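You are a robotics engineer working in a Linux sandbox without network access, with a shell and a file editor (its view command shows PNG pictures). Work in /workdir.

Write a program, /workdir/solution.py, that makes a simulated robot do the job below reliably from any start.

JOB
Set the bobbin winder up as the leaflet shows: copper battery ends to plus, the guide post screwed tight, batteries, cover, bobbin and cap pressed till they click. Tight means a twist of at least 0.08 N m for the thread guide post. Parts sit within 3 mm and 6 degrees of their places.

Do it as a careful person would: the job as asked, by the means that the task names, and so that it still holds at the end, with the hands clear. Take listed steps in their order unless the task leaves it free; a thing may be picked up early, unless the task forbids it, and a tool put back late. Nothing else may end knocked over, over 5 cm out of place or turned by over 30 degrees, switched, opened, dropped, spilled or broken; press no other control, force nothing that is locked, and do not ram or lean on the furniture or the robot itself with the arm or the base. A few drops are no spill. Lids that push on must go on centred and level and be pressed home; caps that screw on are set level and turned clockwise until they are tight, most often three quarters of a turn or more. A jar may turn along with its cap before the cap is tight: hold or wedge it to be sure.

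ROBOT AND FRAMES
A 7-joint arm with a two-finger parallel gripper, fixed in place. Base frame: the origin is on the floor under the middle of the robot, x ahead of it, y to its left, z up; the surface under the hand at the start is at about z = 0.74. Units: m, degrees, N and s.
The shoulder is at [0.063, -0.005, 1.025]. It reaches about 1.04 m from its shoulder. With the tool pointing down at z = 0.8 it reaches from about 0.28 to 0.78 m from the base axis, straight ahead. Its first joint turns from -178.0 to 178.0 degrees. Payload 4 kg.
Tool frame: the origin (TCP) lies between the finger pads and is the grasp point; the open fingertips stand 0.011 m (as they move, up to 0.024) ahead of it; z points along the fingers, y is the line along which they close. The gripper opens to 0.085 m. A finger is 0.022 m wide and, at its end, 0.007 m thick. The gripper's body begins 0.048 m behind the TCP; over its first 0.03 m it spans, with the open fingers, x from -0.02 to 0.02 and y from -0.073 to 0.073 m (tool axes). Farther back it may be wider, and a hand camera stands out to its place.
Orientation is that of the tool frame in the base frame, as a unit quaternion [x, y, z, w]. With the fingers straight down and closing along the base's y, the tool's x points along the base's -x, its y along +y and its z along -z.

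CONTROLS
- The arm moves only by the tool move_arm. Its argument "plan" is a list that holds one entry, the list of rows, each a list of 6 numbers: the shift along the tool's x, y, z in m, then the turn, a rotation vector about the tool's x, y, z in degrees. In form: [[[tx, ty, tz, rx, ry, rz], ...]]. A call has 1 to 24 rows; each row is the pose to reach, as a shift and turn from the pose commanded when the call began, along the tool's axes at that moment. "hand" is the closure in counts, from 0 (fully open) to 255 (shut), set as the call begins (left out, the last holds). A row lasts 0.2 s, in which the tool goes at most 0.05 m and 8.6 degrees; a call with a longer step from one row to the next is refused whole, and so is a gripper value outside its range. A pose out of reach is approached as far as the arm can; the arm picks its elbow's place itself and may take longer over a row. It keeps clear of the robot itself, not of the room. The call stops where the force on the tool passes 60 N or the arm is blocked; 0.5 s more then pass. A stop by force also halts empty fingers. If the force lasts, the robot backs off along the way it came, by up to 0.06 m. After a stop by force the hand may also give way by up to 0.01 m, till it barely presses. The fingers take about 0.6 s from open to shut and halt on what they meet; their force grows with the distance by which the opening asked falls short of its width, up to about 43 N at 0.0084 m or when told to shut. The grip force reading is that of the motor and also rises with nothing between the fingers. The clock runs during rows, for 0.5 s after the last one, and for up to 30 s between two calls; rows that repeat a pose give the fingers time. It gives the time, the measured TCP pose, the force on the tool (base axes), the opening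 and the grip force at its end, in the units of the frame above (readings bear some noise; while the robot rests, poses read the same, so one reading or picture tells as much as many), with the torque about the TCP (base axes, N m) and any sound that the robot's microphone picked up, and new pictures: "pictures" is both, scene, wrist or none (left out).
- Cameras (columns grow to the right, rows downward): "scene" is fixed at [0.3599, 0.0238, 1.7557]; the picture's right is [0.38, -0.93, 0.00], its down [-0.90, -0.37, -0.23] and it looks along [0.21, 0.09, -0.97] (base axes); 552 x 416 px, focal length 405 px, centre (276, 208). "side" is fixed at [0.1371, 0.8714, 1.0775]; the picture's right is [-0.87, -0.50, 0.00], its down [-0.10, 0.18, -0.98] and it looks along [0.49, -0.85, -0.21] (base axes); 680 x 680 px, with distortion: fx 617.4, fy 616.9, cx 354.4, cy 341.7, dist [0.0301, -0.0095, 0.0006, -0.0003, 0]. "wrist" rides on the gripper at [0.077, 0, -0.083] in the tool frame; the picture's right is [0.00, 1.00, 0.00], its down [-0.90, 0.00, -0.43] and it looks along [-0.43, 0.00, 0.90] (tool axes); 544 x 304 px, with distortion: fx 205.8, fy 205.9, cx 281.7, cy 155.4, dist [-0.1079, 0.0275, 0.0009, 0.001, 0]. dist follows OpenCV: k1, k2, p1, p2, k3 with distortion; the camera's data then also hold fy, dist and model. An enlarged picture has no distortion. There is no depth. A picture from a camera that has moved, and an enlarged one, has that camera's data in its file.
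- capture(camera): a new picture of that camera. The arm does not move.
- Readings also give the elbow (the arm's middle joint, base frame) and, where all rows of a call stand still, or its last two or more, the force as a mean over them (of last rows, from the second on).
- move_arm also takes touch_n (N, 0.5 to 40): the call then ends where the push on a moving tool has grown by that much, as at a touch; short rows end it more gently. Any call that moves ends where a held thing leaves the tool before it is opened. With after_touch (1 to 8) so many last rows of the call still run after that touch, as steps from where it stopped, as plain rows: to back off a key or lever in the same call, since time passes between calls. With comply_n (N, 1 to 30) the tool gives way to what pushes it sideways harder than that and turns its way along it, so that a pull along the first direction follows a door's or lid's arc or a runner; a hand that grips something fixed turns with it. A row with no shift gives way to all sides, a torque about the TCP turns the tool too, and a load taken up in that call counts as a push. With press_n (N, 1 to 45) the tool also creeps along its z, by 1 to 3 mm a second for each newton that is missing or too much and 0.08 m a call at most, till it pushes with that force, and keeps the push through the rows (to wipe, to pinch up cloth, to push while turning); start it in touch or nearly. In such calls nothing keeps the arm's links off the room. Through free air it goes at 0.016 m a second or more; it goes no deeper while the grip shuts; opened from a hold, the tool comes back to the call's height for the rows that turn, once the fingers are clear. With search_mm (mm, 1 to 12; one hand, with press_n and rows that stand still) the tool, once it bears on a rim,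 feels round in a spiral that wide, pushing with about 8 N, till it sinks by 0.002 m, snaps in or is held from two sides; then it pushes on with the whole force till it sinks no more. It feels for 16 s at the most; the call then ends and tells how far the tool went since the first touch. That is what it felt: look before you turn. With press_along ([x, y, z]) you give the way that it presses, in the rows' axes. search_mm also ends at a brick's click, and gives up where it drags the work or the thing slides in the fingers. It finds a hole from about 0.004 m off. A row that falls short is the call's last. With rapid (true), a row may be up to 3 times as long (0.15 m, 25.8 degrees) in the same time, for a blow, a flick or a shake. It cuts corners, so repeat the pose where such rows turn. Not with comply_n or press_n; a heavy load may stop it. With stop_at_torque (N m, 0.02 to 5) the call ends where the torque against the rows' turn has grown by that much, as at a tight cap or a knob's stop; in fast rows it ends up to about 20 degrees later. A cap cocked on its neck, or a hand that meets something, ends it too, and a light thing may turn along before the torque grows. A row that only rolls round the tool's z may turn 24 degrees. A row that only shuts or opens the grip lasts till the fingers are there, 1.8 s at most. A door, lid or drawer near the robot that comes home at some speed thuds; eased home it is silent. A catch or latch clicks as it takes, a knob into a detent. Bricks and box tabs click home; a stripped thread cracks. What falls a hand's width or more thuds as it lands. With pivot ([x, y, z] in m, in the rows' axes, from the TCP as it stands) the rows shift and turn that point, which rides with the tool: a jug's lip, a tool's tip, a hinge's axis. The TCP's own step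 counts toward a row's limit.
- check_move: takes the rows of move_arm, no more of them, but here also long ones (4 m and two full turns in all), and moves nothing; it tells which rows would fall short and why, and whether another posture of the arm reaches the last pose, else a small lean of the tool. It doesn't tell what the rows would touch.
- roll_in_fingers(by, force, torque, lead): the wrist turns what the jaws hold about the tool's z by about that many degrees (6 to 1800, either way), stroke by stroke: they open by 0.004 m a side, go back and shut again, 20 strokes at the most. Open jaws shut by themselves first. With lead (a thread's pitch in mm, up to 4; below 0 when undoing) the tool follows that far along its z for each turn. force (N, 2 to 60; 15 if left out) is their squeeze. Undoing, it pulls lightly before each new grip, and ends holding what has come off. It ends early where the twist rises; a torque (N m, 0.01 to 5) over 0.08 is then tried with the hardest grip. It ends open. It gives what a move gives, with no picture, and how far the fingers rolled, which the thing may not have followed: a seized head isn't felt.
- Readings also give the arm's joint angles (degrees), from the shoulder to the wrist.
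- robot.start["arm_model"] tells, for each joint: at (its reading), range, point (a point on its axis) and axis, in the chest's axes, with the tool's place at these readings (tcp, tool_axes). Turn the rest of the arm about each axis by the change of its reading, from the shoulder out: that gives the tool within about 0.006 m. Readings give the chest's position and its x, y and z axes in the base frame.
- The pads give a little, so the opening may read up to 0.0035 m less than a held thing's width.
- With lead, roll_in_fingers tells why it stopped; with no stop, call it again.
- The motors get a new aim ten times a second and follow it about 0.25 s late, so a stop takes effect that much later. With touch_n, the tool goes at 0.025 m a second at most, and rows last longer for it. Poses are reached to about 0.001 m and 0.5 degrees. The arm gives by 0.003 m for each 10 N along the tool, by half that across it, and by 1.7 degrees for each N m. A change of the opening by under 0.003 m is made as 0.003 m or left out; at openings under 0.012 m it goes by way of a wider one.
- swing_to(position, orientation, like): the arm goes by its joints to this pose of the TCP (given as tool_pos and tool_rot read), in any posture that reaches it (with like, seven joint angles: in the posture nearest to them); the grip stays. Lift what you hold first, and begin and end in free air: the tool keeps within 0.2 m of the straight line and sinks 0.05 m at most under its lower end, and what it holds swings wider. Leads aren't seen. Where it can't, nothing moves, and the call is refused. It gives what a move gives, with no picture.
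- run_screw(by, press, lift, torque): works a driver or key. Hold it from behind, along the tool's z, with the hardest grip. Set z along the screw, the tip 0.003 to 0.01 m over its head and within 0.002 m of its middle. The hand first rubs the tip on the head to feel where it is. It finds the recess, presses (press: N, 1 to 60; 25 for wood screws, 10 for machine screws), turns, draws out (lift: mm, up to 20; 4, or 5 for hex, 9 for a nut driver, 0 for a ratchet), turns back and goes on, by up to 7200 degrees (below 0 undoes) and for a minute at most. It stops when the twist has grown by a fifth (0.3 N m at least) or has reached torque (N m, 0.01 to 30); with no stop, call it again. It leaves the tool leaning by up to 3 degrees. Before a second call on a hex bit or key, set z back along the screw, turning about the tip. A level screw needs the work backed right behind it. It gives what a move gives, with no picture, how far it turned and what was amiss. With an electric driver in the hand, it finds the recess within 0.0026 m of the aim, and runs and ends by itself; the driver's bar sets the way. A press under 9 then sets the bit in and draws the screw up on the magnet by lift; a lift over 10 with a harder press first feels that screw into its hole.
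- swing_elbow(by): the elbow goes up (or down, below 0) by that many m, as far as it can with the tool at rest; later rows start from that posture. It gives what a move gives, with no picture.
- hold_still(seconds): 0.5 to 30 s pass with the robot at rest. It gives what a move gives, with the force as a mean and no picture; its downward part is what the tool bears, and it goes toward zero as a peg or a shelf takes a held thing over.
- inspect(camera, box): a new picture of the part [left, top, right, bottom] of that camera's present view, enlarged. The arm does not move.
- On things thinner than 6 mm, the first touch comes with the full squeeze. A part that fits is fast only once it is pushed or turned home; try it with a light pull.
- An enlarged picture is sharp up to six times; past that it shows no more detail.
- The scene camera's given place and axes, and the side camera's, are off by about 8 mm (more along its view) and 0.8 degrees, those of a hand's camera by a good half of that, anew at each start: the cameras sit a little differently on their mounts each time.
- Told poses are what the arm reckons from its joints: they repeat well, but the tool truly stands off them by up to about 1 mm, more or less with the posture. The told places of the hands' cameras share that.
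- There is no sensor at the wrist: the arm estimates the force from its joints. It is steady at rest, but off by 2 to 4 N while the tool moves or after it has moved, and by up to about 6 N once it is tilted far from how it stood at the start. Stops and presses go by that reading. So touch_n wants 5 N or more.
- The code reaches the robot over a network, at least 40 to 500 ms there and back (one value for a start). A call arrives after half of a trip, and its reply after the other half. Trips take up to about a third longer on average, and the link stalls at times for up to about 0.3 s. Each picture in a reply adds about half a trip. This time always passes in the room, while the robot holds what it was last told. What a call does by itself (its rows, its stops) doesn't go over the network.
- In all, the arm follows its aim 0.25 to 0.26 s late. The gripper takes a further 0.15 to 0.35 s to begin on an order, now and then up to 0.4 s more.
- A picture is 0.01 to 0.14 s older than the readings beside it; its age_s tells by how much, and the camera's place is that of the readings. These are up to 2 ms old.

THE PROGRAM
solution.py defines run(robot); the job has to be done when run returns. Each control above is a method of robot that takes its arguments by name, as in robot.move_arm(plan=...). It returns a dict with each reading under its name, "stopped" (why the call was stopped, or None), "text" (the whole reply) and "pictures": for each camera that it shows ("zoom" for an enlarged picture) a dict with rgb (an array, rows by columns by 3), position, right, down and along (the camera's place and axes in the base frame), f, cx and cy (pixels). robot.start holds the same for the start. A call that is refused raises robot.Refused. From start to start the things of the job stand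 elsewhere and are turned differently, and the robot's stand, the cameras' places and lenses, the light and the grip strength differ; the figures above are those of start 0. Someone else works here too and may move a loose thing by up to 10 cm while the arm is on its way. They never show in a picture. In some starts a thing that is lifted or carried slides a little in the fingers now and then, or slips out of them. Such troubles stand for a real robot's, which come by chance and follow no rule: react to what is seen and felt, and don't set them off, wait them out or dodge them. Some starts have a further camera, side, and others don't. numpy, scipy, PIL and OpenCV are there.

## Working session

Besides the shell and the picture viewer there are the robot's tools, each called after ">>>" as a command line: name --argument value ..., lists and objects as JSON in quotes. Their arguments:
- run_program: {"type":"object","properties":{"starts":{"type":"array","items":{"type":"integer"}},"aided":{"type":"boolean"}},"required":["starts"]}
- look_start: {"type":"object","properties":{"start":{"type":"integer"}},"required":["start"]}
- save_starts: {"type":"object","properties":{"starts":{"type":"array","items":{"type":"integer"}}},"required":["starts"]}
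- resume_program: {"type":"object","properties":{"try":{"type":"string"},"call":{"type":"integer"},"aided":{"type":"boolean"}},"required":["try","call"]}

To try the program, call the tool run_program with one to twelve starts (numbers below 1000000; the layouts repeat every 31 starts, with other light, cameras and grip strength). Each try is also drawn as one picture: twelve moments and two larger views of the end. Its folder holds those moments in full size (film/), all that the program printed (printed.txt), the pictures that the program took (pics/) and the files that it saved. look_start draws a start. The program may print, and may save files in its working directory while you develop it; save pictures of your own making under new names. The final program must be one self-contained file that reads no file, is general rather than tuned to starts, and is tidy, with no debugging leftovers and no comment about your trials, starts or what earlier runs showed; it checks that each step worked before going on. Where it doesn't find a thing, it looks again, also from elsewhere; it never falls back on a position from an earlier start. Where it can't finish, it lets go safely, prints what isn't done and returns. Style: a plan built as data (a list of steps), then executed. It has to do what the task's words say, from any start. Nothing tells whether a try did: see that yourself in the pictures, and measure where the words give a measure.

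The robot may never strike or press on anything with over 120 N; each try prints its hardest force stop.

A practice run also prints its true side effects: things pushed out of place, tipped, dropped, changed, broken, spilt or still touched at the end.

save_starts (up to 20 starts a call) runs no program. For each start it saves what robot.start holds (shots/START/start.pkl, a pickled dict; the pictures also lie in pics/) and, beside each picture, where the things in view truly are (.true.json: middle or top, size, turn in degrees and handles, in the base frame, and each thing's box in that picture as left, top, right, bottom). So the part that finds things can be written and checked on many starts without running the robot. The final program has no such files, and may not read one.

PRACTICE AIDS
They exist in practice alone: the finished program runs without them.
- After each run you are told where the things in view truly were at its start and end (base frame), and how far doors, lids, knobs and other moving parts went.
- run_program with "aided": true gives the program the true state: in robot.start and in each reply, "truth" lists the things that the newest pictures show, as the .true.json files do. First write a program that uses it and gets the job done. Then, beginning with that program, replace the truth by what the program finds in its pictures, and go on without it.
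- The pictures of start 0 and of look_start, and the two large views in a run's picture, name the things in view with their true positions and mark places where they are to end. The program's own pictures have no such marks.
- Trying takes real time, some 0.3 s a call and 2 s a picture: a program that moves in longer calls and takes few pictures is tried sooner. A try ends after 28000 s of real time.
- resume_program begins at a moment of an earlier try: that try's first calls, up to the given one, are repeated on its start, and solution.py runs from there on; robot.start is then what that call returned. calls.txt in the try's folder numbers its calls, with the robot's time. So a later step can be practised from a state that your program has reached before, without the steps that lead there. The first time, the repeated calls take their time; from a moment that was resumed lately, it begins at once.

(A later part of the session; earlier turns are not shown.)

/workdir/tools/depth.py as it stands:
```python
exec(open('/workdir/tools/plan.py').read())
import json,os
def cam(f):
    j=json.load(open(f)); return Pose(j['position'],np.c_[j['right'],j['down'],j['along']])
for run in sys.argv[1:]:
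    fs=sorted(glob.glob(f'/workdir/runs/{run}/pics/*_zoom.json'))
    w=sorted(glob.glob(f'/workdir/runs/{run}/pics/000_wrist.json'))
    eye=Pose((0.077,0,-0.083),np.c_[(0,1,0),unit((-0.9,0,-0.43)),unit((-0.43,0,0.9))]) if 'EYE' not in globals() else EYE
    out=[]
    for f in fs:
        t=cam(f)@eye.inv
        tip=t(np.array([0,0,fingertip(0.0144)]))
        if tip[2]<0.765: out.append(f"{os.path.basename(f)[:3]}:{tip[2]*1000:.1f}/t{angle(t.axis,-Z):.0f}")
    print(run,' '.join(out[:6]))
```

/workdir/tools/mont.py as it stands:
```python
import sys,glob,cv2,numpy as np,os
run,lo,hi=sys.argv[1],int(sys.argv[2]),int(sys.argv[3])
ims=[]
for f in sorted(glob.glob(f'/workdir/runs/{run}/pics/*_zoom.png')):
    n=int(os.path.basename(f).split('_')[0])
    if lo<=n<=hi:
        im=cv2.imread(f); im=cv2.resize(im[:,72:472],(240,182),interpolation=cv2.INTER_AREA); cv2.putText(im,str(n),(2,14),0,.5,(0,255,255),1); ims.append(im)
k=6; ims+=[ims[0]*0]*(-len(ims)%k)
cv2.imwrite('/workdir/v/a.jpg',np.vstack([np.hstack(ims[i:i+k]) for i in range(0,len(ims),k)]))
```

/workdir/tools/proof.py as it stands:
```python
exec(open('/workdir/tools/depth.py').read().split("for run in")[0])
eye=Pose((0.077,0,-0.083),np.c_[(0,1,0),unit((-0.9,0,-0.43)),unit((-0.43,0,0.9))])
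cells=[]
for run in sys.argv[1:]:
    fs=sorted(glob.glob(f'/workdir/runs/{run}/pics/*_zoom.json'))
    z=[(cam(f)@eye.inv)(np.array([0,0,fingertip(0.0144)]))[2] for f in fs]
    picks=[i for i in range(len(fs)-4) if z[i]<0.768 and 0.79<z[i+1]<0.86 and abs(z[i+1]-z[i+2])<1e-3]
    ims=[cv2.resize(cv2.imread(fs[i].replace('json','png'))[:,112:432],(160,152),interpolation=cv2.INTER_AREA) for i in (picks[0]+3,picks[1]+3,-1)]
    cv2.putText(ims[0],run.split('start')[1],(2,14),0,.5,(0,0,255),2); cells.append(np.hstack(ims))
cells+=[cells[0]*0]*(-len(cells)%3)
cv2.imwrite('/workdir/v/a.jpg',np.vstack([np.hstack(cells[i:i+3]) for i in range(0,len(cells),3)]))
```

```bash
cd /workdir; python3 tools/proof.py $(cd runs; ls -d 057_start*); cp v/a.jpg v/b.jpg; python3 tools/mont.py 057_start266 160 275; cmp solution.py runs/057_start271/solution.py && cmp solution.py runs/055_start241/solution.py && echo same; grep -nE "truth|open\(|pickle|TODO|start [0-9]|trial|debug" solution.py; cat runs/05[567]_start*/printed.txt | sort | uniq -c
```

```text
same
     31 All steps are done.
      2 press the cap on: the cap was not gripped as planned
      2 press the cap on: the part has slipped out of the fingers
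      1 press the cover on: the cover is no longer where it was
      1 press the cover on: the fingers met something on the way to the cover
      1 press the first battery in, copper end to plus: the part has slipped out of the fingers
      1 screw the guide post tight: the part has slipped out of the fingers
      1 screw the guide post tight: the post is not on its seat
```

View /workdir/v/b.jpg

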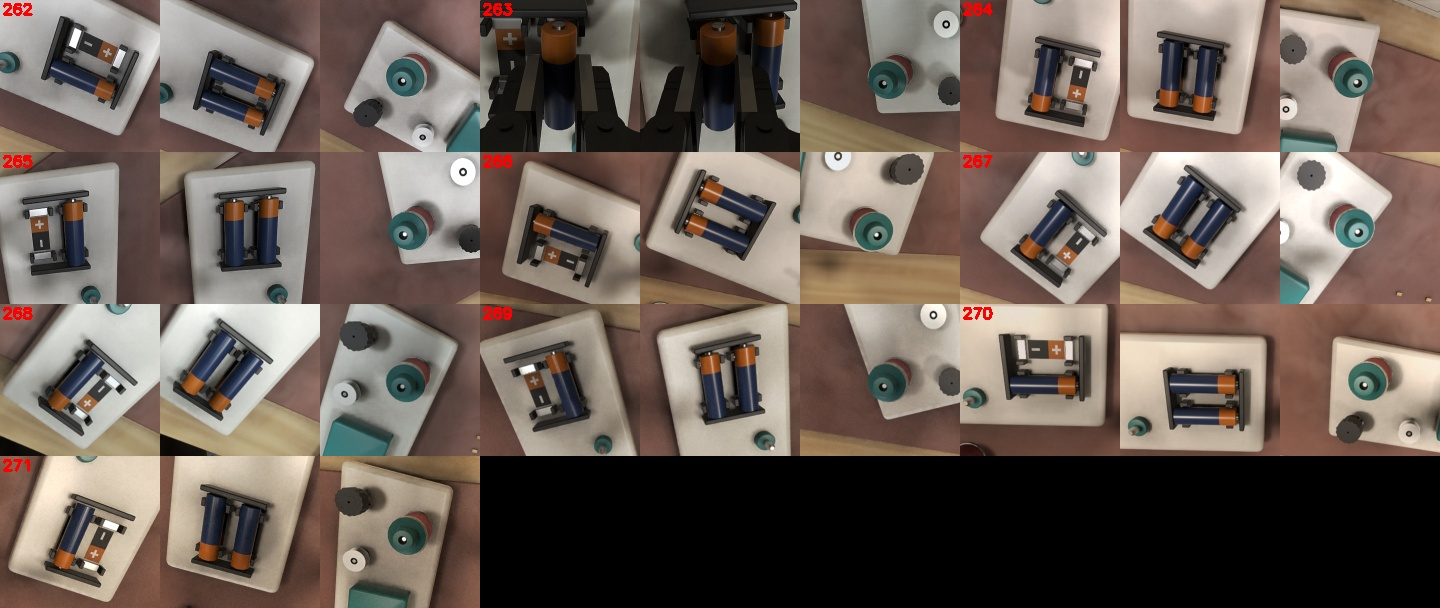

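View /workdir/v/a.jpg

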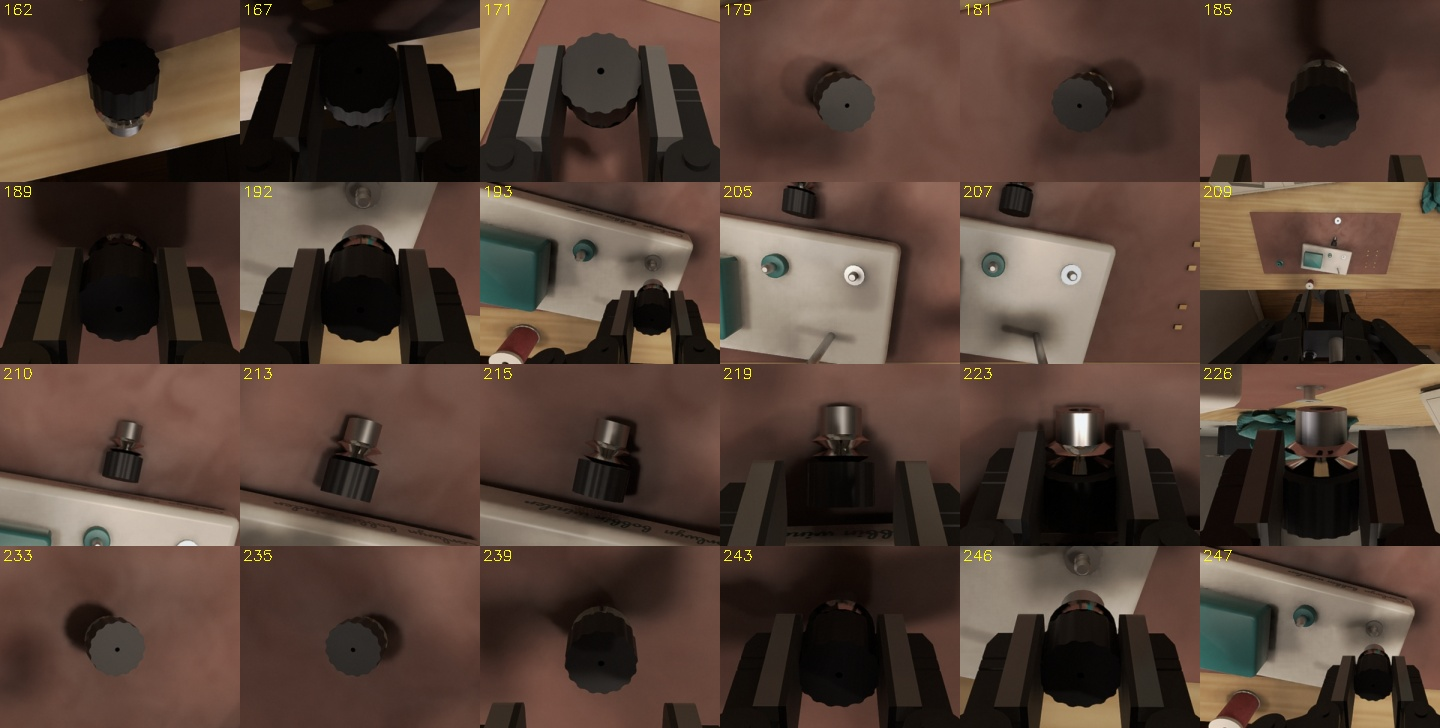

